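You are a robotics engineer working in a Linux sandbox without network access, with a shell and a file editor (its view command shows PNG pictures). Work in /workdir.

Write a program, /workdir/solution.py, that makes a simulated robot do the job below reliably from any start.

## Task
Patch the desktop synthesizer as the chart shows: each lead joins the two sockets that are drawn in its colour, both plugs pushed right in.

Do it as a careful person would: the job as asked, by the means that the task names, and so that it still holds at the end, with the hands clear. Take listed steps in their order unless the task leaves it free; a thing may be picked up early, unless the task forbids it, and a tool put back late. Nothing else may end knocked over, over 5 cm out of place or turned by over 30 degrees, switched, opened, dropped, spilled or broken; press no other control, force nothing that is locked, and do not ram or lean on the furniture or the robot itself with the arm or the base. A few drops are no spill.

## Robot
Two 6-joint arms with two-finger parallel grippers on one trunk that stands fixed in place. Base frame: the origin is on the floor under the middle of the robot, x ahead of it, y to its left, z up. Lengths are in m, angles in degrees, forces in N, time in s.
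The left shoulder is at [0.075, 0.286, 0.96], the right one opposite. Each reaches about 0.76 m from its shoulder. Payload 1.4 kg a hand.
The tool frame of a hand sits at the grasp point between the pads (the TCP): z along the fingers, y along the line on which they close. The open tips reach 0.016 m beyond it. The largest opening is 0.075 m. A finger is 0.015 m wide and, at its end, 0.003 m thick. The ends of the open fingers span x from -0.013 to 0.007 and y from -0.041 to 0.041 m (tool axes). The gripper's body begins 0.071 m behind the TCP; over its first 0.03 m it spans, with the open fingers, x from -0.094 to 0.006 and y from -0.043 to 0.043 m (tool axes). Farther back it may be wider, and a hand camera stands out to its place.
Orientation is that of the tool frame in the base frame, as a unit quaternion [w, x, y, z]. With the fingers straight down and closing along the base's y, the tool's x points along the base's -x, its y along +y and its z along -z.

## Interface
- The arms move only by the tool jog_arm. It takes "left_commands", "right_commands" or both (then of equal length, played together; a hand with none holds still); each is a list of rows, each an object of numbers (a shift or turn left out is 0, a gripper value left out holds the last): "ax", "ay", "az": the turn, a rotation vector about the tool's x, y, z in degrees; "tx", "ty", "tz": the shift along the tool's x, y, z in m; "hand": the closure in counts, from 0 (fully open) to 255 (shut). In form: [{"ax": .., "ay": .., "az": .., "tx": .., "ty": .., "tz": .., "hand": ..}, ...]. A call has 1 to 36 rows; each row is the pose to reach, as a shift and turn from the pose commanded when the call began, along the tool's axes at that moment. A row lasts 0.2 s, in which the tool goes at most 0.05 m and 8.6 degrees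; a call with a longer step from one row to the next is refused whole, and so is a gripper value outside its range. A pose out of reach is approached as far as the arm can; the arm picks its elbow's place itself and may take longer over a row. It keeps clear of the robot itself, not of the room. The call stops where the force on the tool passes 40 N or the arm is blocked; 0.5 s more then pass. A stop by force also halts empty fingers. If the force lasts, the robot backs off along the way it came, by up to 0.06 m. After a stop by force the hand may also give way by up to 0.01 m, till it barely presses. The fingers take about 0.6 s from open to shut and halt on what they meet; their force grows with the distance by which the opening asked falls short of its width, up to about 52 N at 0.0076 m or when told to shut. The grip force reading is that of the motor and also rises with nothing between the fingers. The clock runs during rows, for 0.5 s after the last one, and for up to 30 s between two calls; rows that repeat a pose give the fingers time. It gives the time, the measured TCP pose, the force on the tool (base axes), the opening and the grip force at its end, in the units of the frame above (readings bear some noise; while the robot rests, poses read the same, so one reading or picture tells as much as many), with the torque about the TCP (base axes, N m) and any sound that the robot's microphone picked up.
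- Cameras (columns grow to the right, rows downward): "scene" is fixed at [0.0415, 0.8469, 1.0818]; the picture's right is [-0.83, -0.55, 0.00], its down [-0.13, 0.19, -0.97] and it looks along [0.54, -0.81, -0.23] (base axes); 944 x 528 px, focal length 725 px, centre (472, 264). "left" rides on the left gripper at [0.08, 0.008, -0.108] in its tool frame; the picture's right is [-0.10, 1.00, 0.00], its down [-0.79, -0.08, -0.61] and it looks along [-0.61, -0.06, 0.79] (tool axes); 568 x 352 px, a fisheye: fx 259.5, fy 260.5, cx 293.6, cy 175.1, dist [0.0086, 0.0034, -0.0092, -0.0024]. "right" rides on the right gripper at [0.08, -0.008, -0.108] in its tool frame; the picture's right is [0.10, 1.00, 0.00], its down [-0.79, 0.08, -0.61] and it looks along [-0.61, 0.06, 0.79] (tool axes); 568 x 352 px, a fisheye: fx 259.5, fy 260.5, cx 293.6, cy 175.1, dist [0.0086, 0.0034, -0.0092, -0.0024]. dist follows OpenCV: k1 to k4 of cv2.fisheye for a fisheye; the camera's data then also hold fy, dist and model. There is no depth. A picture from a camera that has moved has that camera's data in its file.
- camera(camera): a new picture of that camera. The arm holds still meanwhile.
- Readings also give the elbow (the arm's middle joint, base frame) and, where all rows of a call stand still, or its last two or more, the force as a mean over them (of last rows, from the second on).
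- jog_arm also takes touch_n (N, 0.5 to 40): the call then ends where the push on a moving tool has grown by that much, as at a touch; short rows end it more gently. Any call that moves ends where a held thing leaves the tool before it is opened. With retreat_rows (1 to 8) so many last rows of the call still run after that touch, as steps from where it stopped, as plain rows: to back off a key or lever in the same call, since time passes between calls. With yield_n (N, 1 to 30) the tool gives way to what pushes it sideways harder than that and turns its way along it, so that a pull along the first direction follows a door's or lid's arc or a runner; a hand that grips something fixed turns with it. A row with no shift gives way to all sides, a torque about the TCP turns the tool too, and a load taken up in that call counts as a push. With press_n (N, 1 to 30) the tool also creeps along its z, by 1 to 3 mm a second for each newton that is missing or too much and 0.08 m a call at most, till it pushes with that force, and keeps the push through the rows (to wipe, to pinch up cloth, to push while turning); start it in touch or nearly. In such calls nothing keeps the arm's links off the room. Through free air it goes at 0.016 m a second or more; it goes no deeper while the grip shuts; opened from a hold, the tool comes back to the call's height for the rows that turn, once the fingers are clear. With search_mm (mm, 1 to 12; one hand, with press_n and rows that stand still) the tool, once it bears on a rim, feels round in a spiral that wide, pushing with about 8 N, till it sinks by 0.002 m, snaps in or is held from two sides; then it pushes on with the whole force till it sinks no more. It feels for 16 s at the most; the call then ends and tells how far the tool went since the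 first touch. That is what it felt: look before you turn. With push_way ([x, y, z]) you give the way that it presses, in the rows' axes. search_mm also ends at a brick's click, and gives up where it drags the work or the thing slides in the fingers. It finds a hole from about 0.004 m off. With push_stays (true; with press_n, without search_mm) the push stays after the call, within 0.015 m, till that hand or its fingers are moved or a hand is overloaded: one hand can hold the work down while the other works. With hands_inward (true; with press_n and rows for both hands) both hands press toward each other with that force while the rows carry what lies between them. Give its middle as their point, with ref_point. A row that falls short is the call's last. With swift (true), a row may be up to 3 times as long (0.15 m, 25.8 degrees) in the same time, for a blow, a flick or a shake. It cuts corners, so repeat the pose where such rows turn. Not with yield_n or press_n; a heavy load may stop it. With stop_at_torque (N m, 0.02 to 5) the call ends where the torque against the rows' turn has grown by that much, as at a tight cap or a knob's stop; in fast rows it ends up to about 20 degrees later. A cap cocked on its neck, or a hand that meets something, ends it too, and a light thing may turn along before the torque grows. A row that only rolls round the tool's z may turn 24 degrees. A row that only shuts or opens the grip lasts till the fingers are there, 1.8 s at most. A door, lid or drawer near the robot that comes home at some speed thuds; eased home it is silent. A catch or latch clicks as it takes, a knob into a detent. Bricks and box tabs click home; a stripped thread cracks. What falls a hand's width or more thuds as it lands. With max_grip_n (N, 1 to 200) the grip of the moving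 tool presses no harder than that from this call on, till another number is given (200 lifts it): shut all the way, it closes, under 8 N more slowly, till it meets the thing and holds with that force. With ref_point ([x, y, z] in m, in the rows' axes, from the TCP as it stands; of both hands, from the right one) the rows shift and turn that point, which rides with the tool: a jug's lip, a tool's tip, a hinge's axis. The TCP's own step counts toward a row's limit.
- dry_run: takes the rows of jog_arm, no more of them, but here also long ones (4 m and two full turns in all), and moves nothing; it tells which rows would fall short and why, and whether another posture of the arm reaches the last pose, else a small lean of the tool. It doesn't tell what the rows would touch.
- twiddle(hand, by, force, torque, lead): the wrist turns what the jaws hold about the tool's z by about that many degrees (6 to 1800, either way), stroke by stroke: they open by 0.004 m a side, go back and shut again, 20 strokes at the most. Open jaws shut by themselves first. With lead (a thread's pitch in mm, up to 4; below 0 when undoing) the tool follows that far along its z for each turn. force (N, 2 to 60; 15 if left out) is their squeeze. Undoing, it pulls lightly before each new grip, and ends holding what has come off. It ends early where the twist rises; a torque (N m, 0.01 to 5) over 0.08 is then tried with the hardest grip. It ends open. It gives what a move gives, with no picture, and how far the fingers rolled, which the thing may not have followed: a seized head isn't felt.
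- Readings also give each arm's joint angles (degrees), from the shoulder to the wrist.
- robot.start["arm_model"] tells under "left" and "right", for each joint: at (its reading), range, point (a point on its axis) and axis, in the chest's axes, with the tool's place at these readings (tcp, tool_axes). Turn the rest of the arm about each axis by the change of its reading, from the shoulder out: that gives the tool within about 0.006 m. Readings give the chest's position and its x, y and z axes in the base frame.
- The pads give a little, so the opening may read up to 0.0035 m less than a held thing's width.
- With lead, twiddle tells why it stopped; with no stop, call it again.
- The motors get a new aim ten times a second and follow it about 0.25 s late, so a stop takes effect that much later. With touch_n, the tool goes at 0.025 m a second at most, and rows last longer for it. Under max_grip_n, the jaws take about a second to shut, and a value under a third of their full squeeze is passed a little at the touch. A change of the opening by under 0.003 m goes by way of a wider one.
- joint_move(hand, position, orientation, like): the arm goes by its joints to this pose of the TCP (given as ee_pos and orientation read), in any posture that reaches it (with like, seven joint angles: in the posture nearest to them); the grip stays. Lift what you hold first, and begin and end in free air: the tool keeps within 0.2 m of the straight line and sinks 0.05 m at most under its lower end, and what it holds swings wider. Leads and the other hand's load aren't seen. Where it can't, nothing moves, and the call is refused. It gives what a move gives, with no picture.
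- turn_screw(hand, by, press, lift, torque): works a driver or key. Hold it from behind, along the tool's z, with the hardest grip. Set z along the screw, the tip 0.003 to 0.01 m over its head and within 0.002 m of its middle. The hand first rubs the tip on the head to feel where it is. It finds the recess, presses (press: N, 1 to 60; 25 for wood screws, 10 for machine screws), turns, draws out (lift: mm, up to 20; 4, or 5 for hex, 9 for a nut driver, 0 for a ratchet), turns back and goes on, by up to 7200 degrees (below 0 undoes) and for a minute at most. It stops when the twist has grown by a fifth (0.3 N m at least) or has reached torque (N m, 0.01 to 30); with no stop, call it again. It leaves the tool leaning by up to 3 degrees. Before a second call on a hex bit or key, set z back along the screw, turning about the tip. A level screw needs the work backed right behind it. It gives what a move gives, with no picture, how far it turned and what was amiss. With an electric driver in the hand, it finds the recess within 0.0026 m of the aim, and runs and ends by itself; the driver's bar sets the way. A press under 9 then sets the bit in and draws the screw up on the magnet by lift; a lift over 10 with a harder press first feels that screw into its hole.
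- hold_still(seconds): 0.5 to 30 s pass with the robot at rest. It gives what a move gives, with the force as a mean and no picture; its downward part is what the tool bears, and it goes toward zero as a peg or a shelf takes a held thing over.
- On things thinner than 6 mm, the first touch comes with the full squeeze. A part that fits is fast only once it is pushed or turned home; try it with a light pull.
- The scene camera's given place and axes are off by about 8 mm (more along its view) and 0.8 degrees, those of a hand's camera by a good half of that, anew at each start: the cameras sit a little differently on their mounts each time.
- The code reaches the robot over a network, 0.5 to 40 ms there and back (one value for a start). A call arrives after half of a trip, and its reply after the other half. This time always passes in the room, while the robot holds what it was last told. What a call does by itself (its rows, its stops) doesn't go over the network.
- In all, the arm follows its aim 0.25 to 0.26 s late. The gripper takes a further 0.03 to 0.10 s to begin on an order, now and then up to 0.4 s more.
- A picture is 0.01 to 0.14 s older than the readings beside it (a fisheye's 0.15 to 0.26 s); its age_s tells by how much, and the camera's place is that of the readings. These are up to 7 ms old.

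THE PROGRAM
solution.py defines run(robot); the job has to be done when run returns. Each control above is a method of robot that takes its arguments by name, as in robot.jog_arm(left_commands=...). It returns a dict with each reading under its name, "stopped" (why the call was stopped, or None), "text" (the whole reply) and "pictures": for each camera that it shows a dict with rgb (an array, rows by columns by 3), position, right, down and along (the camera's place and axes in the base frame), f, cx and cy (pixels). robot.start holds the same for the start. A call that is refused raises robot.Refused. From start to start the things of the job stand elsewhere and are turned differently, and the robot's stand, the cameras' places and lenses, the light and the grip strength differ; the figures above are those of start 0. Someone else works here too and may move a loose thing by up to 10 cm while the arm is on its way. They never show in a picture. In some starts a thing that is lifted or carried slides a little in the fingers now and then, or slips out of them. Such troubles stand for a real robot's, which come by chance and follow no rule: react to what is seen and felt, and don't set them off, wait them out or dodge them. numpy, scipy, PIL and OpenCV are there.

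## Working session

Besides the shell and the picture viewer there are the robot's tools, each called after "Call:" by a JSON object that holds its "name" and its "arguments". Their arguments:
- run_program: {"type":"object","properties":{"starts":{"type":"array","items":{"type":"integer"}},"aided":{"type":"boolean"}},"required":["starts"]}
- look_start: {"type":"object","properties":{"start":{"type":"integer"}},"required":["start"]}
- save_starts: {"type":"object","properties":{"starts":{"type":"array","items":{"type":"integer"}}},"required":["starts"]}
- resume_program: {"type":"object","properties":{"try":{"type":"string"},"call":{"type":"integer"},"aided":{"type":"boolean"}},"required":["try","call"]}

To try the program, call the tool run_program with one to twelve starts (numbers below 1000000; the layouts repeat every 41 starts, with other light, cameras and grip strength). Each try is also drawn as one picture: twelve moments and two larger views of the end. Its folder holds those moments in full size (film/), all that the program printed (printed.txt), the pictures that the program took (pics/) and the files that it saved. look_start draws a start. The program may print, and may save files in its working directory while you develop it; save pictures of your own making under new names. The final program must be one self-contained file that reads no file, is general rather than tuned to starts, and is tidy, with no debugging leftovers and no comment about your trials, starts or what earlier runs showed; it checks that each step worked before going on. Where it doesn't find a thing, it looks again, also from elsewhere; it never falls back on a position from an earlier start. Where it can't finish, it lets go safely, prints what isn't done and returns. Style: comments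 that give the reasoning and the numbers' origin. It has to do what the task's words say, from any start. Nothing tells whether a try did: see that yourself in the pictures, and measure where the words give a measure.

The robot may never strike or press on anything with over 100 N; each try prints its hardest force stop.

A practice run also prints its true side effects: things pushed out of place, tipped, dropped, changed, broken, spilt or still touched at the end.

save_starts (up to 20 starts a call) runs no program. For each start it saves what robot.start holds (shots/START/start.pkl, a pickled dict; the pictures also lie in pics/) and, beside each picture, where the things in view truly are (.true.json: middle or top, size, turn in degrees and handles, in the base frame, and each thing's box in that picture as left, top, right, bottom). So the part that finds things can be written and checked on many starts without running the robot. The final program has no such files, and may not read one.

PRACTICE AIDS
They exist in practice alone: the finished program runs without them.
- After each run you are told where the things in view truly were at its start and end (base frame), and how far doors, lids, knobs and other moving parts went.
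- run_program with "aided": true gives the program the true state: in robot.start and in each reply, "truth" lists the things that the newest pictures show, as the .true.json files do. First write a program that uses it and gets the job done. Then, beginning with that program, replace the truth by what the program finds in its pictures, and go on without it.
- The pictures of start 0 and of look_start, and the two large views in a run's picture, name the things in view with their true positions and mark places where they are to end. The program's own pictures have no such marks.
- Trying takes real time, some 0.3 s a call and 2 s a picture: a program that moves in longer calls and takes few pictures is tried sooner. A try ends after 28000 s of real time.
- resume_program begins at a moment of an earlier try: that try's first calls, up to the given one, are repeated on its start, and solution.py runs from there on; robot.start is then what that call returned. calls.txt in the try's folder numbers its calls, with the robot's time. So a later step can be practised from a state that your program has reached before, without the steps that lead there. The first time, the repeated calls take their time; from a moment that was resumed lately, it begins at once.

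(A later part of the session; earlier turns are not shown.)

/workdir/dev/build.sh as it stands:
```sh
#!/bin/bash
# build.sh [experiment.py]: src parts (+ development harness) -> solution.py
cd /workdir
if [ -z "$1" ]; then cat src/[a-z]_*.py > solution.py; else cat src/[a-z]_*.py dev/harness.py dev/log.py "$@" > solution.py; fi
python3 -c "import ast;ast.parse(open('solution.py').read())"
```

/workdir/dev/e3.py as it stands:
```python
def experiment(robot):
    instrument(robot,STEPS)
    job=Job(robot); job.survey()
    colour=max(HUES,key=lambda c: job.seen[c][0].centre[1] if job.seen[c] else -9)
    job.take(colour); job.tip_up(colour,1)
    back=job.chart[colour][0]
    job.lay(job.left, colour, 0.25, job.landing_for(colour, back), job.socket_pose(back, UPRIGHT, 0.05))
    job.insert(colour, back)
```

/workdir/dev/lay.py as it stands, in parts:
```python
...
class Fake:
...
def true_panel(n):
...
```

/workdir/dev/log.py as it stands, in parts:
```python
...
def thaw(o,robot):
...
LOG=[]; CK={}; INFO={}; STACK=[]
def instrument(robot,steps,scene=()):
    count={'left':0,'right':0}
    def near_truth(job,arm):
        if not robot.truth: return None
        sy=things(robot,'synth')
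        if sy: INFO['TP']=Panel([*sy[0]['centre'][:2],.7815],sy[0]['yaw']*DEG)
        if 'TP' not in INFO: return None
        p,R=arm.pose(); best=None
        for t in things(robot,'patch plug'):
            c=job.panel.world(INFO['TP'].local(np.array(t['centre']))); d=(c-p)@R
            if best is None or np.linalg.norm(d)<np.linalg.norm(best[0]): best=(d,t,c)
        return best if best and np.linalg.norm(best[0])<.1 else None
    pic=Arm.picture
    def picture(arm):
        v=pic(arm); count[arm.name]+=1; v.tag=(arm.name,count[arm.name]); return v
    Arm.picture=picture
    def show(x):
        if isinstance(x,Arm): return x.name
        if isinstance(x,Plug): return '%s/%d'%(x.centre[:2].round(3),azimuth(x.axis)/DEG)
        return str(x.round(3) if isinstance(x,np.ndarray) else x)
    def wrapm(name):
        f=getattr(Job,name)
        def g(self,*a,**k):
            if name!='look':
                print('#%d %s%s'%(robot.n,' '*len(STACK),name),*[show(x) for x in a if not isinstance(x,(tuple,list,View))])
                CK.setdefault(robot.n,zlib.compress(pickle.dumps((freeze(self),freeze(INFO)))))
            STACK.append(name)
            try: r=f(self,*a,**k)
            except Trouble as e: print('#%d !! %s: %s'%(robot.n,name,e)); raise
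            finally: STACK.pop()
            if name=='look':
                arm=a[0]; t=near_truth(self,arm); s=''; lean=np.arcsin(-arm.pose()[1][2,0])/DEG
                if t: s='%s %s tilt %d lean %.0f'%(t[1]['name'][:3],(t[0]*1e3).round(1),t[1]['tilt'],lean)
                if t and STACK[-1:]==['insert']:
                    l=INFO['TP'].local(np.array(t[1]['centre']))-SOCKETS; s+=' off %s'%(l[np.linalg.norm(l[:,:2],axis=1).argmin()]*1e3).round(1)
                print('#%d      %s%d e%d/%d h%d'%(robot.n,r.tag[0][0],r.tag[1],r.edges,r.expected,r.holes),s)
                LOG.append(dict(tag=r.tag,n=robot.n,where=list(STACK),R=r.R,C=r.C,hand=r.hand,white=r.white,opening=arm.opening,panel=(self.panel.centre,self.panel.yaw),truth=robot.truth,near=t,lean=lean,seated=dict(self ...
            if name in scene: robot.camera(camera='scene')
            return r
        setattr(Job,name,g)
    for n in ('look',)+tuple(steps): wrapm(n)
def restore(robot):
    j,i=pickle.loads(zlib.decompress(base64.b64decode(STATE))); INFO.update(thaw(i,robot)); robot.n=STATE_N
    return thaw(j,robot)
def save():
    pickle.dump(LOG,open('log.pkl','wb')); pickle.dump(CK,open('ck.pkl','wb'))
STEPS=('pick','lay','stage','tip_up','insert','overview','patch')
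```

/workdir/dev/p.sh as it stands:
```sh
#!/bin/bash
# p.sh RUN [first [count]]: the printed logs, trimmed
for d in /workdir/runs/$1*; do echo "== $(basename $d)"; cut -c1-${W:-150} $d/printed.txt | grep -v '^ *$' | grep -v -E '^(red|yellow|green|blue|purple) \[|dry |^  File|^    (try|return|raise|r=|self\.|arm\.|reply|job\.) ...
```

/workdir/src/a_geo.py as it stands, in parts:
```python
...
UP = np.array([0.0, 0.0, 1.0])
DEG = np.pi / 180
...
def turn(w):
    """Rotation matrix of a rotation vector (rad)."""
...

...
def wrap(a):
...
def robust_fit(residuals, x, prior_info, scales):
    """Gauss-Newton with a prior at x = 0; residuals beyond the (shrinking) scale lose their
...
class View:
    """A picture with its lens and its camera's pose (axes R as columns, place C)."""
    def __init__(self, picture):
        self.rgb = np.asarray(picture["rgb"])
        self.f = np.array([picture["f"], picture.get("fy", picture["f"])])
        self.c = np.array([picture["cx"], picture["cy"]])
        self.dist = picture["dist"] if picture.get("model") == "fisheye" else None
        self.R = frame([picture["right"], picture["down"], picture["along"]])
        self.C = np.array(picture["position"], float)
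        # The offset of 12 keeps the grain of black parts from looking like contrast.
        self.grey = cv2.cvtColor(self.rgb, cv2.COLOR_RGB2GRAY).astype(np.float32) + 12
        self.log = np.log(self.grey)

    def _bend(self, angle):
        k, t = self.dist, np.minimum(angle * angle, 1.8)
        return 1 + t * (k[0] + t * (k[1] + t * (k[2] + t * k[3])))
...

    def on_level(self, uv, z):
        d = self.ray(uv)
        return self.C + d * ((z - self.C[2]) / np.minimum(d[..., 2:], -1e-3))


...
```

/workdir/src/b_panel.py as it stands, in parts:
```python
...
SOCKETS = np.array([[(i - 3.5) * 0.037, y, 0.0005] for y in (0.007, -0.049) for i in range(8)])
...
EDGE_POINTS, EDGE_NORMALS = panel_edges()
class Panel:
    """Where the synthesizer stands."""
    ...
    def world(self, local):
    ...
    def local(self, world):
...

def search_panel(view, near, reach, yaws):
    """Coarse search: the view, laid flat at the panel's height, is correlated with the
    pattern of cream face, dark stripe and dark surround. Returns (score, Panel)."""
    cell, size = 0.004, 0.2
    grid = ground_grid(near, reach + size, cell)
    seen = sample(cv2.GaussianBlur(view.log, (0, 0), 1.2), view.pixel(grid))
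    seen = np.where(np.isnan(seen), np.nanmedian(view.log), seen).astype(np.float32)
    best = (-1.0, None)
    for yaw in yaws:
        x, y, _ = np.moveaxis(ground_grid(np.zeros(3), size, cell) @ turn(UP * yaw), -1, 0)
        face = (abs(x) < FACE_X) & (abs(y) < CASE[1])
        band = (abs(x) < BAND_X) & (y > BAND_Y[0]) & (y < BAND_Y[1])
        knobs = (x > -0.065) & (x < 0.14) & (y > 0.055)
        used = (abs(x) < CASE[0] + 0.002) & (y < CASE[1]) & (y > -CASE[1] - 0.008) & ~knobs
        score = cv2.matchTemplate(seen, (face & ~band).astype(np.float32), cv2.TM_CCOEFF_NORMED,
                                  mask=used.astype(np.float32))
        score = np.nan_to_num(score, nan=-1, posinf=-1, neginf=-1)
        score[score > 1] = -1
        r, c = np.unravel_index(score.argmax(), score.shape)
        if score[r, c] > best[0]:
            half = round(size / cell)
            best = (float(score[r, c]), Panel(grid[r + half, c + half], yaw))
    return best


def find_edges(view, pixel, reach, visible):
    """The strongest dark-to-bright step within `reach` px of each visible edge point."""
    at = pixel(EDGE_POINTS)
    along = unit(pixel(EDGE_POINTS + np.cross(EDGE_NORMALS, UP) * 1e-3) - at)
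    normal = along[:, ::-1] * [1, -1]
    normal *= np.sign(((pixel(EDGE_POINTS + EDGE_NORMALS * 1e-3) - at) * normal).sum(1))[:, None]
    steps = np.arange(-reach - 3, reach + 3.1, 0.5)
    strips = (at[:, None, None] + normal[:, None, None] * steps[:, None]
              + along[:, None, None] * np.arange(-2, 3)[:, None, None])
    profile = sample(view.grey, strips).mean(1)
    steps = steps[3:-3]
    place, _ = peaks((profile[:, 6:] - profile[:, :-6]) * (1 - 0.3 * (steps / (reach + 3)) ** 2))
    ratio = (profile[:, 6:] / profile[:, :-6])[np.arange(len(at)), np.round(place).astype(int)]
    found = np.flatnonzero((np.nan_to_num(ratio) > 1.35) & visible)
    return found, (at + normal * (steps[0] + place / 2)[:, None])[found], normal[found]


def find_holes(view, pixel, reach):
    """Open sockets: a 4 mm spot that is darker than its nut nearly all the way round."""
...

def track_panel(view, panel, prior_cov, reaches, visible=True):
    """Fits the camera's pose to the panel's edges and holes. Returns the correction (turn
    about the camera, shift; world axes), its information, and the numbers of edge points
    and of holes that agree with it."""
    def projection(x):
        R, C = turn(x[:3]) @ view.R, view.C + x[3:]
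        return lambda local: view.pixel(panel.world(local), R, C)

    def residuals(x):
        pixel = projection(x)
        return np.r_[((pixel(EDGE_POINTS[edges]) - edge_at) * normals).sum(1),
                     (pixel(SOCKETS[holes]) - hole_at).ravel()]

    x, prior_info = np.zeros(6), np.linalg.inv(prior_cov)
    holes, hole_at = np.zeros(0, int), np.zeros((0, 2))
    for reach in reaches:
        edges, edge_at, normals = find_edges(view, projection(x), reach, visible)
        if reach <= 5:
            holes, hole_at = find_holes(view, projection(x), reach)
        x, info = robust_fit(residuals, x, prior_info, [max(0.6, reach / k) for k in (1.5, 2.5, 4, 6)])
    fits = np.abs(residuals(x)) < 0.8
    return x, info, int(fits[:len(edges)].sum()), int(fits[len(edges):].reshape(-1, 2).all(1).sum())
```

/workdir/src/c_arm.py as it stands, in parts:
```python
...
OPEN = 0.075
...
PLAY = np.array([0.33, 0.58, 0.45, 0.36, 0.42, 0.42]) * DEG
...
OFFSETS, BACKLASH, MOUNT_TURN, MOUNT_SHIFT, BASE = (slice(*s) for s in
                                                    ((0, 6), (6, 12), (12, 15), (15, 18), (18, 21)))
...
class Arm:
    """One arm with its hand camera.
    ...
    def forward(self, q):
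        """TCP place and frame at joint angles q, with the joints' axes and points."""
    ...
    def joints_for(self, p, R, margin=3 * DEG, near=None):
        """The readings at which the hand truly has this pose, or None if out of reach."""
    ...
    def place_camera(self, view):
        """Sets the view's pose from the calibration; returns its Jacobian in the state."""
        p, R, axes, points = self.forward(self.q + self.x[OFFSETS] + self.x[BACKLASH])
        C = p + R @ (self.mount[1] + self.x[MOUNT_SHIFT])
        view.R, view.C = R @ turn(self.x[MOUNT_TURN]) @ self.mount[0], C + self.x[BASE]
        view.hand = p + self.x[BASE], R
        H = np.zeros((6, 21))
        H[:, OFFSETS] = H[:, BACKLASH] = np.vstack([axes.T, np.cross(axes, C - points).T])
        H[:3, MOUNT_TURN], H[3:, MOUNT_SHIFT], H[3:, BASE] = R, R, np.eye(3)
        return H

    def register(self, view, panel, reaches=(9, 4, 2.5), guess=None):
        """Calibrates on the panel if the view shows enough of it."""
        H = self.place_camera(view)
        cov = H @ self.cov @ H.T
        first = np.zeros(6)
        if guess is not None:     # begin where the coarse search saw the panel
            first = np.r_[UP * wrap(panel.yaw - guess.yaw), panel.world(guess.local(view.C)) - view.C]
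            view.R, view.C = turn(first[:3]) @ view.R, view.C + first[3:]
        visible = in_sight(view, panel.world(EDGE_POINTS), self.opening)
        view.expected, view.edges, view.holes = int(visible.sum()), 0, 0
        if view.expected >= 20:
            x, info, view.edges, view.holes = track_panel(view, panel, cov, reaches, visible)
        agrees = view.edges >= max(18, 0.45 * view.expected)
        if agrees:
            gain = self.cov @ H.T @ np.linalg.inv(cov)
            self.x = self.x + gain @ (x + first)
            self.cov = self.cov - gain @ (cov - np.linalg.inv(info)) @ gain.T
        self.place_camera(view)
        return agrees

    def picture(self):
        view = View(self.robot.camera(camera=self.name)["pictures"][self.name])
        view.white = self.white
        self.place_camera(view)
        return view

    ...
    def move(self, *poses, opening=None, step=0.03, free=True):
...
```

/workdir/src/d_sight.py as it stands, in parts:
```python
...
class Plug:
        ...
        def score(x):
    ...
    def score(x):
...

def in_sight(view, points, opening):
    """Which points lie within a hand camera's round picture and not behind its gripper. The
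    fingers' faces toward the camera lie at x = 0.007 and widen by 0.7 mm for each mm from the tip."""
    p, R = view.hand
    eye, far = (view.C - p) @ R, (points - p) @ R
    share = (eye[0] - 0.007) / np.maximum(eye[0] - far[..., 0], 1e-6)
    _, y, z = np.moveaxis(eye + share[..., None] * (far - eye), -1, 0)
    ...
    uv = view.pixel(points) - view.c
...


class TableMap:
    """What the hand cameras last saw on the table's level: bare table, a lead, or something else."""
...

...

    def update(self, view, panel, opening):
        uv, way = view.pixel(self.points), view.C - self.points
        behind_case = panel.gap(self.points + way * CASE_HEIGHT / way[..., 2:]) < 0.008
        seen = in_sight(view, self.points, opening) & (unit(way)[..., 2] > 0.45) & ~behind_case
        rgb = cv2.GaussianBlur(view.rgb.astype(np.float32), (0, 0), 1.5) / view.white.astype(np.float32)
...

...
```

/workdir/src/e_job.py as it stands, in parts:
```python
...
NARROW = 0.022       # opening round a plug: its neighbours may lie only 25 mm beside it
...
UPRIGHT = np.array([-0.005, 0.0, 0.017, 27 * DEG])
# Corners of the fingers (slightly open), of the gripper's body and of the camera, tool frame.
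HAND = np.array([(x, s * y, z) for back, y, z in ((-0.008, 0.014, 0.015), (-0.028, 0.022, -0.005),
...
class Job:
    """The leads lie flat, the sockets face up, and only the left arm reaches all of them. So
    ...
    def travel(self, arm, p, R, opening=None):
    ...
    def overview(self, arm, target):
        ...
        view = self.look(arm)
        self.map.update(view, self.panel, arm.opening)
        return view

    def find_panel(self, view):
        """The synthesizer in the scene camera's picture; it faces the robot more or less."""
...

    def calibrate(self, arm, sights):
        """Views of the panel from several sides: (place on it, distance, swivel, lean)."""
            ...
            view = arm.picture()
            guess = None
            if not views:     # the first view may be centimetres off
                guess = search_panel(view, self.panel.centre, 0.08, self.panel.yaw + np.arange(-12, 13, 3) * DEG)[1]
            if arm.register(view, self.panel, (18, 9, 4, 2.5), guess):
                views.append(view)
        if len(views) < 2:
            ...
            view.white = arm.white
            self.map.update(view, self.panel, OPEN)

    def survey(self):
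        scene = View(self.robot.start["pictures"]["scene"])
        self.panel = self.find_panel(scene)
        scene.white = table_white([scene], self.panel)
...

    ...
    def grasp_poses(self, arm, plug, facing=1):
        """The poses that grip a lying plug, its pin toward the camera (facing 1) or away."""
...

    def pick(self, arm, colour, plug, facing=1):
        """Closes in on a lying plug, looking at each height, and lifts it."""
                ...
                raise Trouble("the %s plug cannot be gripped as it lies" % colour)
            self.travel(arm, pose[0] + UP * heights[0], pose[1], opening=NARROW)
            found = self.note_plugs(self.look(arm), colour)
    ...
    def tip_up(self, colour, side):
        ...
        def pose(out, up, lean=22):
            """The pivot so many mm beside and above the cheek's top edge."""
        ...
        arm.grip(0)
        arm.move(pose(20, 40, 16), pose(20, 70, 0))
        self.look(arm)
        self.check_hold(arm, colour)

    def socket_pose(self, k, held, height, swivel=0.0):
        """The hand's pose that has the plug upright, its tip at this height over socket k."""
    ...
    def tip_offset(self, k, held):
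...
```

```bash
cd /workdir && python3 - <<'E'
p='src/a_geo.py'; s=open(p).read()
s=s.replace('''        self.log = np.log(self.grey)
''','''        self.log = np.log(self.grey)
        self.white = None                     # the camera's colour for grey
        self.hand = self.opening = None       # of the gripper that carries the camera
''')
s=s.replace('''    def on_level(self, uv, z):''','''    def shows(self, points):
        """Which points lie within the picture and not behind the camera's own gripper. The
        fingers' faces toward it lie at x = 0.007 and widen by 0.7 mm for each mm from the tip."""
        uv = np.abs(self.pixel(points) - self.c)
        inside = (uv < self.c - 7).all(-1)
        if self.hand is None:
            return inside
        p, R = self.hand
        eye, far = (self.C - p) @ R, (points - p) @ R
        share = (eye[0] - 0.007) / np.maximum(eye[0] - far[..., 0], 1e-6)
        _, y, z = np.moveaxis(eye + share[..., None] * (far - eye), -1, 0)
        beside = np.abs(y) - self.opening / 2
        finger = (z < 0.02) & (beside > -0.004) & (beside < 0.02 - 0.7 * z)
        return inside & (np.linalg.norm(uv, axis=-1) < 265) & ~((share < 1) & (finger | (z < -0.04)))

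    def on_level(self, uv, z):''')
open(p,'w').write(s)

p='src/d_sight.py'; s=open(p).read()
s=s.replace(s[s.index("def in_sight"):s.index("class TableMap")],"")
s=s.replace("in_sight(view, self.points, opening)","view.shows(self.points)").replace("def update(self, view, panel, opening):","def update(self, view, panel):")
open(p,'w').write(s)

p='src/b_panel.py'; s=open(p).read()
s=s.replace('''    pattern of cream face, dark stripe and dark surround. Returns (score, Panel)."""''','''    pattern of cream face, dark stripe and dark surround."""''')
s=s.replace('''            best = (float(score[r, c]), Panel(grid[r + half, c + half], yaw))
    return best
''','''            best = (float(score[r, c]), Panel(grid[r + half, c + half], yaw))
    return best[1]
''').replace("    best = (-1.0, None)\n    for yaw in yaws:","    best = (-2.0, None)\n    for yaw in yaws:")
s=s[:s.index("def track_panel")]+'''def track_panel(view, panel, prior_cov, reaches, x=np.zeros(6)):
    """Fits the camera's pose to the panel's edges and holes, from the correction x on (turn
    about the camera, shift; world axes). Returns the correction, its information, and the share
    of the visible panel that agrees with it; None for that share if too little is visible."""
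    def projection(x):
        R, C = turn(x[:3]) @ view.R, view.C + x[3:]
        return lambda local: view.pixel(panel.world(local), R, C)

    def residuals(x):
        pixel = projection(x)
        return np.r_[((pixel(EDGE_POINTS[edges]) - edge_at) * normals).sum(1),
                     (pixel(SOCKETS[holes]) - hole_at).ravel()]

    prior_info = np.linalg.inv(prior_cov)
    visible = view.shows(view.C + (panel.world(EDGE_POINTS) - view.C - x[3:]) @ turn(x[:3]))
    if visible.sum() < 18:
        return x, prior_info, None
    holes, hole_at = np.zeros(0, int), np.zeros((0, 2))
    for reach in reaches:
        edges, edge_at, normals = find_edges(view, projection(x), reach, visible)
        if reach <= 5:
            holes, hole_at = find_holes(view, projection(x), reach)
        x, info = robust_fit(residuals, x, prior_info, [max(0.6, reach / k) for k in (1.5, 2.5, 4, 6)])
    fits = np.abs(residuals(x)) < 0.8
    edges, holes = edges[fits[:len(edges)]], fits[len(edges):].reshape(-1, 2).all(1).sum()
    # The long edges also fit a panel that is shifted along them, so the ends count apart.
    groups = [EDGE_NORMALS[:, axis] != 0 for axis in (0, 1)]
    view.counts = [(int(g[edges].sum()), int((g & visible).sum())) for g in groups], int(holes)
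    return x, info, min((g[edges].sum() + holes + 1) / ((g & visible).sum() + 2) for g in groups)


def find_panel(view, near, reach, yaws, heights=(0.0,)):
    """The panel as this view alone places it, within `reach` of `near`; or None."""
    prior, best = np.diag([2 * DEG] * 2 + [3 * DEG] + [0.015] * 3) ** 2, (0.7, None)
    for height in heights:
        panel = search_panel(view, near + UP * height, reach, yaws)
        x, _, share = track_panel(view, panel, prior, (18, 9, 4, 2.5))
        if share is not None and share > best[0]:
            best = (share, Panel(view.C + (panel.centre - view.C - x[3:]) @ turn(x[:3]), panel.yaw - x[2]))
    return best[1]
'''
open(p,'w').write(s)

p='src/c_arm.py'; s=open(p).read()
s=s.replace("        view.hand = p + self.x[BASE], R\n","        view.hand, view.opening = (p + self.x[BASE], R), self.opening\n")
old=s[s.index("    def register(self"):s.index("    def picture(self")]
new='''    def register(self, view, panel, seen=None):
        """Calibrates on the panel, beginning where find_panel has `seen` it. Returns whether the
        view agrees with the panel's place, or None if it shows too little of it."""
        H = self.place_camera(view)
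        cov = H @ self.cov @ H.T
        if seen is None:
            x, info, share = track_panel(view, panel, cov, (9, 4, 2.5))
        else:
            x = np.r_[UP * wrap(panel.yaw - seen.yaw), panel.world(seen.local(view.C)) - view.C]
            x, info, share = track_panel(view, panel, cov, (18, 9, 4, 2.5), x)
        if share is None or share < 0.6:
            return None if share is None else False
        gain = self.cov @ H.T @ np.linalg.inv(cov)
        self.x = self.x + gain @ x
        self.cov = self.cov - gain @ (cov - np.linalg.inv(info)) @ gain.T
        self.place_camera(view)
        return True

'''
s=s.replace(old,new)
open(p,'w').write(s)

p='src/e_job.py'; s=open(p).read()
s=s.replace(s[s.index("    def find_panel(self"):s.index("    def calibrate(")],"")
old=s[s.index("            guess = None\n"):s.index("                views.append(view)")]
new='''            if (views and arm.register(view, self.panel)) or self.recalibrate(arm, view):
'''
s=s.replace(old,new)
s=s.replace('''    def calibrate(self''','''    def recalibrate(self, arm, view):
        """Calibrates on a view in which the panel may lie centimetres off."""
        seen = find_panel(view, self.panel.centre, 0.08, self.panel.yaw + np.arange(-9, 10, 3) * DEG,
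                          np.arange(-0.04, 0.041, 0.01))
        return seen is not None and arm.register(view, self.panel, seen)

    def calibrate(self''')
s=s.replace("self.panel = self.find_panel(scene)","self.panel = find_panel(scene, np.array([0.5, 0.2, 0.78]), 0.4, np.arange(-150, -29, 5) * DEG)")
s=s.replace("self.map.update(view, self.panel, arm.opening)","self.map.update(view, self.panel)").replace("self.map.update(view, self.panel, OPEN)","self.map.update(view, self.panel)")
s=s.replace("        arm.move(pose(20, 40, 16), pose(20, 70, 0))\n","        arm.move(pose(20, 40, 16), *[q for q in (pose(20, 60, a) for a in (0, 8, 16)) if arm.joints_for(*q) is not None][:1])\n")
open(p,'w').write(s)

p='dev/log.py'; s=open(p).read()
s=s.replace("print('#%d      %s%d e%d/%d h%d'%(robot.n,r.tag[0][0],r.tag[1],r.edges,r.expected,r.holes),s)","print('#%d      %s%d %s'%(robot.n,r.tag[0][0],r.tag[1],cnt(r)),s)")
s=s.replace("def instrument(","""def cnt(v):
    if not hasattr(v,'counts'): return '-'
    (a,b),h=v.counts; return '%d/%d %d/%d h%d%s'%(*a,*b,h,'' if getattr(v,'on_panel',True) else ' OFF')
MOVES=[]
def instrument(""")
s=s.replace("    Arm.picture=picture\n","""    Arm.picture=picture
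    play=Arm.play
    def play2(arm,path,opening=None,**o):
        q0,a0=arm.q.copy(),arm.aim.copy(); r=play(arm,path,opening,**o)
        MOVES.append(dict(n=robot.n,arm=arm.name,q0=q0,a0=a0,path=np.array(path),q=arm.q.copy(),o=list(o),where=list(STACK),force=arm.force)); return r
    Arm.play=play2
""")
s=s.replace("pickle.dump(CK,open('ck.pkl','wb'))","pickle.dump(CK,open('ck.pkl','wb')); pickle.dump(MOVES,open('moves.pkl','wb'))")
s=s.replace("l[np.linalg.norm(l[:,:2],axis=1).argmin()]*1e3).round(1)","l[np.linalg.norm(l[:,:2],axis=1).argmin()]*1e3).round(0)\n                if 'held' in INFO and STACK[-1:]==['insert']: s+=' est %s'%(self.tip_offset(*INFO['held'])*1e3).round(1)")
s=s.replace("    for n in ('look',)+tuple(steps): wrapm(n)","""    for n in ('look',)+tuple(steps): wrapm(n)
    sp=Job.socket_pose
    def sp2(self,k,held,*a,**kw): INFO['held']=(k,held); return sp(self,k,held,*a,**kw)
    Job.socket_pose=sp2
    fh=find_held_plug
    def fh2(*a):
        r=fh(*a); print('      held',(r[0][:3]*1e3).round(1),'%.1f score %.2f'%(r[0][3]/DEG,r[1])); return r
    globals()['find_held_plug']=fh2""")
open(p,'w').write(s)
E
cat > dev/t_panel.py <<'E'
from lay import *
import time
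for n in range(44):
    f=Fake(n); v=View(f.start['pictures']['scene']); t=time.time()
    P=find_panel(v, np.array([0.5, 0.2, 0.78]), 0.4, np.arange(-150, -29, 5) * DEG)
    try: T=true_panel(n); e=((P.centre-T.centre)*1e3).round(0),round((P.yaw-T.yaw)/DEG,1)
    except Exception: e=None
    if P is None or n<3 or min(a/b for a,b in v.counts[0])<.85: print(n,P is not None,v.counts,e,round(time.time()-t,1))
E
cd dev; python3 t_panel.py
```

```text
0 True ([(34, 36), (80, 80)], 16) (array([16.,  2., -4.]), np.float64(0.8)) 0.3
1 True ([(35, 36), (78, 80)], 15) (array([14.,  5.,  6.]), np.float64(0.6)) 0.3
2 True ([(36, 36), (80, 80)], 16) (array([ 2., 15.,  0.]), np.float64(0.4)) 0.3
13 True ([(30, 36), (76, 80)], 14) (array([ -4., -21., -10.]), np.float64(0.2)) 0.3
23 True ([(27, 36), (80, 80)], 16) (array([14., -2., -7.]), np.float64(0.1)) 0.3
34 True ([(27, 36), (80, 80)], 13) (array([-6., -5., -6.]), np.float64(-0.8)) 0.3
36 True ([(29, 36), (78, 80)], 15) (array([-11.,   1.,  -3.]), np.float64(-0.1)) 0.3
37 True ([(26, 36), (80, 80)], 16) (array([ 0., -7.,  5.]), np.float64(-0.4)) 0.3
38 True ([(29, 36), (76, 80)], 13) (array([ -2., -15.,   4.]), np.float64(0.3)) 0.3
40 True ([(29, 36), (80, 80)], 16) (array([8., 5., 6.]), np.float64(-0.0)) 0.3
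42 False ([(2, 36), (51, 80)], 0) None 0.3
```

```bash
cd /workdir/dev && python3 - <<'E'
from lay import *
f=Fake(42); v=View(f.start['pictures']['scene'])
im=v.rgb[:,:,::-1].copy()
for h,c in ((0,(0,0,255)),(-.02,(0,255,0)),(.02,(255,0,0))):
    P=search_panel(v, np.array([0.5, 0.2, 0.78+h]), 0.4, np.arange(-150, -29, 5) * DEG); print(P.centre,P.yaw/DEG)
    for u in v.pixel(P.world(EDGE_POINTS)): cv2.circle(im,tuple(u.astype(int)),1,c,-1)
print(true_panel(42).centre,true_panel(42).yaw/DEG)
cv2.imwrite('../tmp/a.png',im)
E
```

```text
[0.13 0.01 0.78] -90.0
[ 0.12 -0.04  0.76] -90.0
[0.14 0.05 0.8 ] -90.0
[0.4  0.3  0.78] -68.0
```

View /workdir/tmp/a.png

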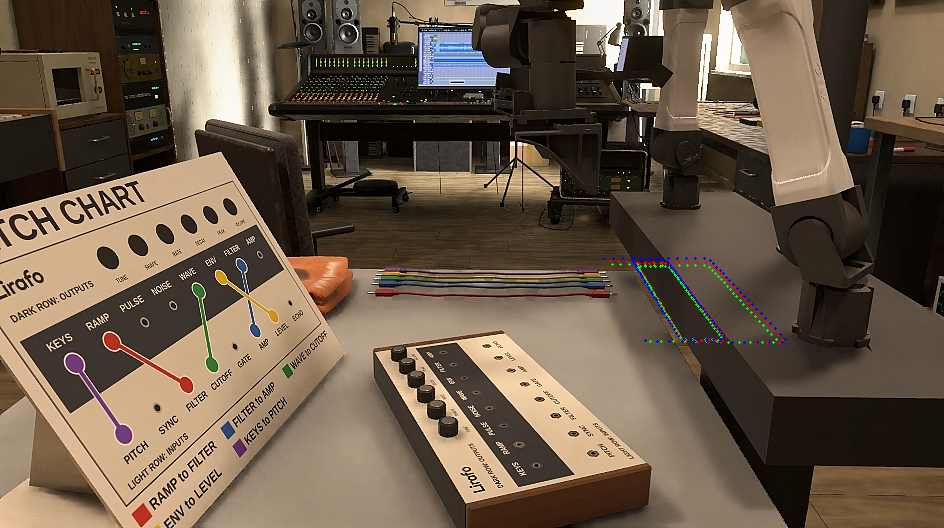

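```bash
cd /workdir && python3 - <<'E'
p='src/b_panel.py'; s=open(p).read()
s=s.replace('''def search_panel(view, near, reach, yaws):''','''def search_panel(view, near, reach, yaws, count):''')
s=s.replace('''    pattern of cream face, dark stripe and dark surround."""''','''    pattern of cream face, dark stripe and dark surround. Returns the best few places."""''')
s=s.replace("    best = (-2.0, None)\n    for yaw in yaws:","    scores = []\n    for yaw in yaws:")
old=s[s.index("        score = np.nan_to_num(score, nan=-1"):s.index("def find_edges")]
new='''        scores.append(np.where(np.abs(np.nan_to_num(score, nan=9)) <= 1, score, -1))
    scores, half, found = np.array(scores), round(size / cell), []
    for _ in range(count):
        i, r, c = np.unravel_index(scores.argmax(), scores.shape)
        found.append(Panel(grid[r + half, c + half], yaws[i]))
        scores[:, max(r - 8, 0):r + 9, max(c - 8, 0):c + 9] = -1
    return found


'''
s=s.replace(old,new)
old=s[s.index("def find_panel"):]
new='''def find_panel(view, near, reach, yaws, heights=(0.0,)):
    """The panel as this view alone places it, within `reach` of `near`; or None."""
    prior, best = np.diag([2 * DEG] * 2 + [3 * DEG] + [0.015] * 3) ** 2, (0.7, None)
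    for height in heights:
        for panel in search_panel(view, near + UP * height, reach, yaws, 1 + int(reach / 0.07)):
            x, _, share = track_panel(view, panel, prior, (18, 9, 4, 2.5))
            if share is not None and share > best[0]:
                best = (share, Panel(view.C + (panel.centre - view.C - x[3:]) @ turn(x[:3]), panel.yaw - x[2]))
    return best[1]
'''
s=s.replace(old,new)
open(p,'w').write(s)
p='src/e_job.py'; s=open(p).read()
s=s.replace("find_panel(scene, np.array([0.5, 0.2, 0.78]), 0.4,","find_panel(scene, np.array([0.58, 0.2, 0.78]), 0.35,")
s=s.replace("seen = find_panel(view, self.panel.centre, 0.08,","seen = find_panel(view, self.panel.centre, 0.068,")

# look poses clear of the stand's edge
s=s.replace('''    def pick(self''','''    def approach_pose(self, arm, pose, plug, height):
        """The grasp pose raised; near the robot it leans back till the stand hides nothing."""
        for back in np.arange(0, 31, 6) * DEG:
            w = turn(pose[1][:, 1] * back)
            p, R = plug.centre + w @ (pose[0] - plug.centre) + UP * height, w @ pose[1]
            eye, front = p + R @ arm.mount[1], plug.centre - [0.02, 0, 0]
            if (front + (eye - front) * (STAND[1] - front[2]) / (eye[2] - front[2]))[0] - arm.x[BASE][0] > STAND[0]:
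                break
        return (p, R) if arm.joints_for(p, R) is not None else (pose[0] + UP * height, pose[1])

    def pick(self''')
s=s.replace("self.travel(arm, pose[0] + UP * heights[0], pose[1], opening=NARROW)","self.travel(arm, *self.approach_pose(arm, pose, plug, heights[0]), opening=NARROW)")
s=s.replace("# Corners of the fingers","STAND = (0.182, 0.83)      # x and z of the front edge of the robot's stand, with 1 cm to spare\n# Corners of the fingers")
open(p,'w').write(s)
E
cd dev; sed -i 's/np.array(\[0.5, 0.2, 0.78\]), 0.4/np.array([0.58, 0.2, 0.78]), 0.35/; s/if P is None or.*: print/if P is None or e is None or n==0 or abs(e[0]).max()>25: print/' t_panel.py; python3 t_panel.py; cd ..; dev/build.sh dev/e3.py
```

```text
0 True ([(1, 26), (26, 76)], 0) (array([16.,  2., -4.]), np.float64(0.8)) 0.3
26 True ([(7, 36), (30, 80)], 0) None 0.3
30 True ([(3, 36), (39, 80)], 8) None 0.3
```

Call:
{"name": "run_program", "arguments": {"starts": [1,2,4], "aided": true}}

```text
start 1: the program ran to its end; ended at 53 s after 40 calls; force stops 0; side effects: none; picture: runs/030_start1/film.png
truly, at the start (base frame, m): red patch lead middle [0.394, -0.141, 0.743]; red patch plug middle [0.216, -0.143, 0.745], turned -85.0 degrees; red patch plug middle [0.572, -0.139, 0.745], turned 95.0 degrees; blue patch lead middle [0.395, -0.185, 0.743]; blue patch plug middle [0.217, -0.185, 0.745], turned -85.0 degrees; blue patch plug middle [0.573, -0.185, 0.745], turned 94.0 degrees; green patch lead middle [0.395, -0.21, 0.743]; green patch plug middle [0.217, -0.21, 0.745], turned -84.0 degrees; green patch plug middle [0.573, -0.21, 0.745], turned 94.0 degrees; yellow patch lead middle [0.395, -0.235, 0.743]; yellow patch plug middle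 [0.217, -0.235, 0.745], turned -84.0 degrees; yellow patch plug middle [0.573, -0.235, 0.745], turned 95.0 degrees; purple patch lead middle [0.395, -0.26, 0.743]; purple patch plug middle [0.217, -0.26, 0.745], turned -84.0 degrees; purple patch plug middle [0.573, -0.26, 0.745], turned 95.0 degrees; desktop synthesizer middle [0.396, 0.298, 0.767], turned -68.0 degrees
truly, at the end (base frame, m): red patch lead middle [0.394, -0.141, 0.743]; red patch plug middle [0.216, -0.143, 0.745], turned -85.0 degrees; red patch plug middle [0.572, -0.139, 0.745], turned 95.0 degrees; blue patch lead middle [0.395, -0.185, 0.743]; blue patch plug middle [0.217, -0.185, 0.745], turned -85.0 degrees; blue patch plug middle [0.573, -0.185, 0.745], turned 94.0 degrees; green patch lead middle [0.395, -0.21, 0.743]; green patch plug middle [0.217, -0.21, 0.745], turned -84.0 degrees; green patch plug middle [0.573, -0.21, 0.745], turned 94.0 degrees; yellow patch lead middle [0.395, -0.235, 0.743]; yellow patch plug middle [0.217, -0.235, 0.745], turned -84.0 degrees; yellow patch plug middle [0.573, -0.235, 0.745], turned 95.0 degrees; purple patch lead middle [0.395, -0.26, 0.743]; purple patch plug middle [0.217, -0.26, 0.745], turned -84.0 degrees; purple patch plug middle [0.573, -0.26, 0.745], turned 95.0 degrees; desktop synthesizer middle [0.396, 0.298, 0.767], turned -68.0 degrees

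start 2: the program ran to its end; ended at 116 s after 67 calls; force stops 0; side effects: none; picture: runs/030_start2/film.png
truly, at the start (base frame, m): red patch lead middle [0.517, -0.058, 0.743]; red patch plug middle [0.346, -0.006, 0.745], turned -102.0 degrees; red patch plug middle [0.687, -0.109, 0.745], turned 77.0 degrees; blue patch lead middle [0.545, -0.185, 0.743]; blue patch plug middle [0.367, -0.185, 0.745], turned -85.0 degrees; blue patch plug middle [0.723, -0.185, 0.745], turned 94.0 degrees; green patch lead middle [0.545, -0.21, 0.743]; green patch plug middle [0.367, -0.21, 0.745], turned -84.0 degrees; green patch plug middle [0.723, -0.21, 0.745], turned 94.0 degrees; yellow patch lead middle [0.545, -0.235, 0.743]; yellow patch plug middle [0.367, -0.235, 0.745], turned -84.0 degrees; yellow patch plug middle [0.723, -0.235, 0.745], turned 95.0 degrees; purple patch lead middle [0.545, -0.26, 0.743]; purple patch plug middle [0.367, -0.26, 0.745], turned -84.0 degrees; purple patch plug middle [0.723, -0.26, 0.745], turned 95.0 degrees; desktop synthesizer middle [0.558, 0.255, 0.767], turned -86.0 degrees
truly, at the end (base frame, m): red patch lead middle [0.543, 0.278, 0.799]; red patch plug middle [0.56, 0.348, 0.794], turned 3.0 degrees; red patch plug middle [0.412, 0.21, 0.754], turned 103.0 degrees; blue patch lead middle [0.545, -0.185, 0.743]; blue patch plug middle [0.367, -0.185, 0.745], turned -85.0 degrees; blue patch plug middle [0.723, -0.185, 0.745], turned 94.0 degrees; green patch lead middle [0.545, -0.21, 0.743]; green patch plug middle [0.367, -0.21, 0.745], turned -84.0 degrees; green patch plug middle [0.723, -0.21, 0.745], turned 94.0 degrees; yellow patch lead middle [0.545, -0.235, 0.743]; yellow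 patch plug middle [0.367, -0.235, 0.745], turned -84.0 degrees; yellow patch plug middle [0.723, -0.235, 0.745], turned 95.0 degrees; purple patch lead middle [0.545, -0.26, 0.743]; purple patch plug middle [0.367, -0.26, 0.745], turned -84.0 degrees; purple patch plug middle [0.723, -0.26, 0.745], turned 95.0 degrees; desktop synthesizer middle [0.559, 0.255, 0.767], turned -86.0 degrees

start 4: the program ran to its end; ended at 163 s after 79 calls; force stops 0; side effects: pat red a is still touched; picture: runs/030_start4/film.png
truly, at the start (base frame, m): red patch lead middle [0.564, -0.066, 0.743]; red patch plug middle [0.387, -0.076, 0.745], turned -82.0 degrees; red patch plug middle [0.742, -0.055, 0.745], turned 98.0 degrees; blue patch lead middle [0.595, -0.186, 0.743]; blue patch plug middle [0.417, -0.185, 0.745], turned -85.0 degrees; blue patch plug middle [0.773, -0.185, 0.745], turned 94.0 degrees; green patch lead middle [0.586, -0.114, 0.743]; green patch plug middle [0.409, -0.137, 0.745], turned -78.0 degrees; green patch plug middle [0.762, -0.091, 0.745], turned 101.0 degrees; yellow patch lead middle [0.586, -0.227, 0.743]; yellow patch plug middle [0.408, -0.23, 0.745], turned -85.0 degrees; yellow patch plug middle [0.764, -0.225, 0.745], turned 95.0 degrees; purple patch lead middle [0.595, -0.263, 0.743]; purple patch plug middle [0.417, -0.26, 0.745], turned -86.0 degrees; purple patch plug middle [0.773, -0.267, 0.745], turned 93.0 degrees; desktop synthesizer middle [0.558, 0.303, 0.767], turned -101.0 degrees
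truly, at the end (base frame, m): red patch lead middle [0.569, 0.406, 0.803]; red patch plug middle [0.579, 0.391, 0.808], turned -12.0 degrees; red patch plug middle [0.436, 0.443, 0.753], turned -133.0 degrees; blue patch lead middle [0.595, -0.186, 0.743]; blue patch plug middle [0.417, -0.185, 0.745], turned -85.0 degrees; blue patch plug middle [0.773, -0.185, 0.745], turned 94.0 degrees; green patch lead middle [0.586, -0.114, 0.743]; green patch plug middle [0.409, -0.137, 0.745], turned -78.0 degrees; green patch plug middle [0.762, -0.091, 0.745], turned 101.0 degrees; yellow patch lead middle [0.586, -0.227, 0.743]; yellow patch plug middle [0.408, -0.23, 0.745], turned -85.0 degrees; yellow patch plug middle [0.764, -0.225, 0.745], turned 95.0 degrees; purple patch lead middle [0.595, -0.263, 0.743]; purple patch plug middle [0.417, -0.26, 0.745], turned -86.0 degrees; purple patch plug middle [0.773, -0.267, 0.745], turned 93.0 degrees; desktop synthesizer middle [0.558, 0.303, 0.767], turned -101.0 degrees
```

```bash
cd /workdir && dev/p.sh 030 4
```

```text
== 030_start1
#28 stage right red [ 0.23  -0.144]/-178 1
#28  pick right red [ 0.23  -0.144]/-178 1
#31      r6 - red [-9.  4. 74.] tilt 90 lean -0
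#34      r7 - red [ 9.  -5.3 36.9] tilt 90 lean 0
#37      r8 - red [22.  -5.6 20.5] tilt 90 lean 1
#40      r9 - red [ 2.8 -4.1 37.2] tilt 90 lean 0
#40 !! pick: the red plug is no longer where it was
#40 !! stage: the red plug is no longer where it was
job.take(colour); job.tip_up(colour,1)
<run_path>.Trouble: the red plug is no longer where it was
calls 40
== 030_start2
#24 pick left red [ 0.347 -0.002]/160
#27      l6 - red [-1.1  9.7 74.1] tilt 90 lean 0
#30      l7 - red [-1.5  3.5 39.5] tilt 90 lean 0
#33      l8 - red [-1.   0.9 22.3] tilt 90 lean 0
#37 tip_up red 1
#39      l9 18/18 4/4 h0 red [ 0.   1.4 11.5] tilt 69 lean 22
#41      l10 18/18 9/9 h0 red [-0.6  1.8 11.5] tilt 69 lean 22
#45      l11 18/18 16/16 h3 red [-4.1  1.7 14.8] tilt 26 lean 18
   reached [15.7 23.6] aim [ 3. 24.]
#47      l12 18/18 17/17 h3 red [-6.9  1.8 16.2] tilt 11 lean 18
   reached [ 6.7 23.1] aim [-4.7 25.4]
#50      l13 18/18 13/13 h2 red [-7.3  1.8 16.4] tilt 21 lean 8
#50 lay left red 0.25 [0.375 0.226 0.747]
#54 insert red 1
#56      l14 28/29 60/60 h12 red [-8.8  0.1 17.1] tilt 2 lean 27 off [-1.  3. 77.] est [-0.7 -0.7 49.3]
      held [-9.5 -1.  21.1] 25.1 score 0.79
#58      l15 30/31 63/64 h13 red [-8.4  0.2 16.5] tilt 4 lean 25 off [-1. -3. 43.] est [-0.1 -0.4 13.3]
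#60      l16 30/31 58/60 h13 red [-7.8 -0.5 16.9] tilt 5 lean 25 off [-1. -6. 33.] est [ 0.  -2.5  3.9]
#62      l17 29/30 58/60 h14 red [-8.2  0.3 17. ] tilt 4 lean 25 off [-2. -3. 32.] est [-1.2 -0.4  2.9]
   |#63 the left tool went since the first touch: [0.0033, -0.002, -0.0144]
   |#63 heard: snap
   |#63 stopped in row 3 (left hand): it sank and bears again, or is held from two sides; the commanded pose is now the measured one
#64      l18 26/28 56/57 h10 red [-6.6  0.  16. ] tilt 1 lean 28 off [-0.  0. 12.] est [  0.7   6.9 -17.1]
#67      l19 33/33 64/67 h13  est [  1.5 -28.5  79. ]
calls 67
== 030_start4
#24 pick left red [ 0.36  -0.075]/-177
#27      l6 - red [ 3.1  2.6 74.8] tilt 90 lean 9
#30      l7 - red [ 8.  -0.9 39.8] tilt 90 lean 9
#33      l8 - red [-0.4 -1.1 16.8] tilt 90 lean 8
#37 tip_up red 1
#39      l9 18/18 5/5 h0 red [ 1.2  1.4 11.4] tilt 79 lean 22
#41      l10 18/18 11/11 h0 red [ 1.3  2.  11.1] tilt 78 lean 22
#45      l11 18/18 17/17 h3 red [-4.5  2.  16.7] tilt 20 lean 18
   reached [12.3 18.4] aim [ 3. 24.]
#47      l12 18/18 19/19 h3 red [-7.9  1.8 18.8] tilt 8 lean 18
   reached [ 4.2 25.3] aim [-1.3 30.6]
#50      l13 18/18 16/16 h3 red [-8.   1.4 19.4] tilt 25 lean 0
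#50 lay left red 0.25 [0.386 0.463 0.756]
#54 insert red 1
#56      l14 29/29 60/60 h14 red [-7.3 -0.2 19.2] tilt 2 lean 27 off [-2.  4. 72.] est [-2.6  1.1 46.9]
      held [-6.9 -0.5 17.6] 27.8 score 0.76
#58      l15 29/30 63/63 h16 red [-7.1 -0.5 18.9] tilt 3 lean 28 off [-1.  1. 37.] est [-0.9  0.7 12.1]
#60      l16 28/30 60/60 h14 red [-6.9 -0.5 18.7] tilt 2 lean 28 off [ 0.  1. 29.] est [0.4 0.1 4. ]
   |#61 the left tool went since the first touch: [0.0018, 0.0003, 0.0003]
#62      l17 27/30 59/59 h12 red [-6.4  0.4 18.6] tilt 2 lean 27 off [-1.  2. 25.] est [0.4 2.1 0.1]
#65      l18 29/30 60/60 h16 red [-7.3 -0.1 18.5] tilt 2 lean 28 off [-0.  3. 26.] est [-0.1  1.8  0.6]
#67      l19 28/30 60/60 h15 red [-7.4 -0.2 18.6] tilt 2 lean 28 off [-0.  3. 26.] est [-0.1  1.7  0.6]
   |#68 the left tool went since the first touch: [0.0046, 0.0, -0.001]
#69      l20 27/28 59/59 h13 red [-7.2 -0.4 18.2] tilt 6 lean 32 off [-1.  7. 26.] est [-1.8  8.7  0.4]
#72      l21 30/31 60/60 h15 red [-7.2 -0.2 18.6] tilt 2 lean 27 off [ 7. -2. 26.] est [ 7.8 -3.5  0.8]
#74      l22 30/31 60/60 h15 red [-7.2 -0.2 18.6] tilt 2 lean 27 off [ 7. -2. 26.] est [ 7.8 -3.4  0.7]
#76      l23 30/31 60/60 h15 red [-7.2 -0.2 18.3] tilt 2 lean 27 off [ 7. -2. 26.] est [ 7.8 -3.3  0.5]
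   |#77 the left tool went since the first touch: [0.0018, 0.0008, -0.0007]
#78      l24 12/30 56/61 h6 OFF red [-6.8  2.3 16.5] tilt 3 lean 29 off [ 6. -0. 26.] est [ 9.   0.5 -0.9]
#79 !! insert: the red plug does not go into socket 1
Traceback (most recent call last):
<run_path>.Trouble: the red plug does not go into socket 1
calls 79
```

```bash
cd /workdir/dev && cat > mv.py <<'E'
from lay import *
run,a,b=sys.argv[1],int(sys.argv[2]),int(sys.argv[3])
d=glob.glob('../runs/%s*'%run)[0]; M=pickle.load(open(d+'/moves.pkl','rb'))
A={n:Arm(Fake(int(d.split('start')[1])%41),n) for n in ('left','right')}
np.set_printoptions(precision=1)
for m in M:
    if a<=m['n']<=b:
        f=lambda q:A[m['arm']].forward(q)[0]*1e3
        print(m['n'],m['o'][:2],'rows',len(m['path']),'cmd step',f(m['path'][-1])-f(m['a0']),'moved',f(m['q'])-f(m['q0']),'F',m['force'],'lag',(m['path'][-1]-m['q'])/DEG)
E
python3 mv.py 030_start4 55 79; sed -n '59,79p' ../runs/030_start4/calls.txt | tr '\n' ';'
```

```text
55 [] rows 2 cmd step [-1.4  0.5 -9.1] moved [ 0.  -0.  -6.7] F [-1.8  0.1  0.4] lag [ 0.3  0.2  1.7 -0.9  0.2 -0.4]
57 [] rows 6 cmd step [ -4.8  -0.  -38. ] moved [ -3.2   0.5 -35.4] F [ 0.2 -0.1  1.6] lag [ 0.1  0.6  0.4 -0.2 -0.5 -0.1]
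59 [] rows 2 cmd step [-0.5  1.3 -6.9] moved [-0.7 -0.  -8. ] F [ 0.5 -0.4  1.4] lag [ 0.   0.5  0.3 -0.1 -0.3 -0.1]
61 ['press_n', 'search_mm'] rows 3 cmd step [0. 0. 0.] moved [ 3.2 -2.3 -4.7] F [-5.7  1.2 13.3] lag [-0.1 -1.3  2.7 -1.5  0.  -1.3]
63 [] rows 3 cmd step [-5.   0.3 22. ] moved [-0.3 -1.   1.1] F [0.1 1.4 5.8] lag [-0.4 -2.7 -0.   2.6 -0.6 -0.5]
64 [] rows 3 cmd step [-4.8  0.6  5.9] moved [-0.7  0.2  0.4] F [3.5 1.4 3. ] lag [-0.8 -1.2 -1.   3.  -1.4  0. ]
66 [] rows 2 cmd step [-2.7 -0.3  0.8] moved [-0.3  0.5 -0. ] F [-1.4  0.2  0.7] lag [-0.6 -0.8 -1.1  1.7 -1.1  0.1]
68 ['press_n', 'search_mm'] rows 3 cmd step [0. 0. 0.] moved [ 4.6 -1.7 -3. ] F [ 1.6  3.4 10.6] lag [-0.7  1.1 -6.1  7.9 -0.5 -0.4]
70 [] rows 5 cmd step [-6.9  2.6 18.2] moved [-8.9 -4.6  2.6] F [-4.6  0.1  2.1] lag [-0.7 -0.8 -2.1  2.5  0.1 -0.6]
71 [] rows 3 cmd step [1.4 4.6 7.6] moved [-1.7  0.5  0.5] F [-2.3 -0.2  1.5] lag [-0.6 -1.6 -0.8  0.1  0.8 -0.5]
73 [] rows 2 cmd step [-0.4  3.2 -4. ] moved [-0.2  1.5 -0.1] F [1.3 0.3 2.9] lag [-0.6 -1.1  0.8 -1.7  0.9 -0.4]
75 [] rows 2 cmd step [4.  4.  0.4] moved [ 0.2  1.3 -0.4] F [-1.5  0.3  4.4] lag [-0.6 -1.   0.9 -1.9  1.  -0.4]
77 ['press_n', 'search_mm'] rows 3 cmd step [0. 0. 0.] moved [ 2.4 -1.8 -2.2] F [-6.7  0.3 13. ] lag [-0.5  0.  -1.9  3.   1.3 -1.1]
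79 [] rows 5 cmd step [ 2.8 12.2 28.3] moved [-2.4  5.5  2.2] F [-6.2 -1.1  1.5] lag [-0.8 -1.7 -2.8  3.1 -0.5 -0.4]
59 100.4 s jog_arm;60 100.4 s camera;61 118.0 s jog_arm;62 118.0 s camera;63 119.2 s jog_arm;64 120.3 s jog_arm;65 120.3 s camera;66 121.3 s jog_arm;67 121.3 s camera;68 139.3 s jog_arm;69 139.3 s camera;70 140.9 s jog_arm;71 142.0 s jog_arm;72 142.0 s camera;73 143.0 s jog_arm;74 143.0 s camera;75 143.9 s jog_arm;76 144.0 s camera;77 161.3 s jog_arm;78 161.4 s camera;79 162.9 s jog_arm;
```

```bash
cd /workdir/dev && cat > ldck.py <<'E'
from lay import *
exec(open('/workdir/dev/log.py').read())
def job_at(run,n):
    d=glob.glob('/workdir/runs/%s*'%run)[0]; ck=pickle.load(open(d+'/ck.pkl','rb'))
    return thaw(pickle.loads(zlib.decompress(ck[n]))[0],None)
E
python3 - <<'E'
from ldck import *
job=job_at('030_start1',28); arm=job.right; plug=job.seen['red'][0]; print(arm.x[BASE],job.panel.table)
pose=next(job.grasp_poses(arm,plug))
for back in (0,6,12,18,24):
    w=turn(pose[1][:,1]*back*DEG)
    for h in (.06,.008):
        p,R=plug.centre+w@(pose[0]-plug.centre)+UP*h,w@pose[1]; eye=p+R@arm.mount[1]; front=plug.centre-[.02,0,0]
        q=arm.joints_for(p,R); print(back,h,eye.round(3),(front + (eye - front) * (STAND[1] - front[2]) / (eye[2] - front[2]))[0].round(3),None if q is None else (q/DEG).round())
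E
```

```text
[-0.01  0.01 -0.  ] 0.7470768290852154
0 0.06 [ 0.15 -0.15  0.93] 0.184 [ 33.  11. 132.  43.  88.  35.]
0 0.008 [ 0.15 -0.15  0.88] 0.173 [ 33.  20. 136.  30.  88.  35.]
6 0.06 [ 0.16 -0.15  0.94] 0.19 [ 32.  16. 127.  48.  85.  33.]
6 0.008 [ 0.16 -0.15  0.89] 0.183 [ 32.  24. 131.  36.  85.  33.]
12 0.06 [ 0.18 -0.15  0.94] 0.196 [ 30.  21. 122.  54.  82.  31.]
12 0.008 [ 0.18 -0.15  0.89] 0.192 [ 30.  29. 125.  42.  82.  31.]
18 0.06 [ 0.19 -0.15  0.95] 0.202 [ 28.  26. 117.  59.  80.  29.]
18 0.008 [ 0.19 -0.15  0.9 ] 0.2 [ 28.  34. 120.  48.  80.  29.]
24 0.06 [ 0.2  -0.15  0.95] 0.208 [ 27.  32. 112.  64.  78.  27.]
24 0.008 [ 0.2  -0.15  0.9 ] 0.207 [ 27.  39. 114.  55.  78.  27.]
```

```bash
cd /workdir && python3 - <<'E'
p='src/e_job.py'; s=open(p).read()
s=s.replace("[0] - arm.x[BASE][0] > STAND[0]:","[0] > STAND[0]:").replace("np.arange(0, 31, 6) * DEG","np.arange(0, 25, 6) * DEG")
s=s.replace("STAND = (0.182, 0.83)      # x and z of the front edge of the robot's stand, with 1 cm to spare","STAND = (0.2, 0.83)      # x and z of the front edge of the robot's stand, with 3 cm to spare")
open(p,'w').write(s)
E
cat > dev/e5.py <<'E'
def experiment(robot):
    job=Job(robot); job.survey(); arm=job.left; rng=np.random.default_rng(1); D=[]
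    def rec(kind,goal=None):
        x0=arm.x.copy(); pre=arm.pose(); v=arm.picture(); ok=arm.register(v,job.panel)
        D.append(dict(kind=kind,aim=arm.aim.copy(),q=arm.q.copy(),F=np.array(robot.last['left_force']),M=np.array(robot.last['left_moment']),pre=pre,post=arm.pose(),x=arm.x.copy(),goal=goal,ok=ok))
    for k in (1,14):
        p,R=job.socket_pose(k,UPRIGHT,.02); job.travel(arm,p,R,opening=.01); rec('start')
        q0=arm.q.copy()
        for i in range(14):
            g=q0+rng.normal(0,1,6)*PLAY*1.6
            arm.play([g]*3); rec('step')
        for i in range(6):
            g=arm.joints_for(p+rng.normal(0,.002,3),R,0,arm.q)
            rows=[g+PLAY*a*(-1)**j*np.array([1,1,-1,1,1,1]) for j,a in enumerate(np.linspace(1.7,.5,7)) for _ in range(2)]+[g]*2
            arm.play(rows); rec('dither')
    pickle.dump(D,open('d.pkl','wb'))
E
dev/build.sh dev/e5.py
```

```text
(no output)
```

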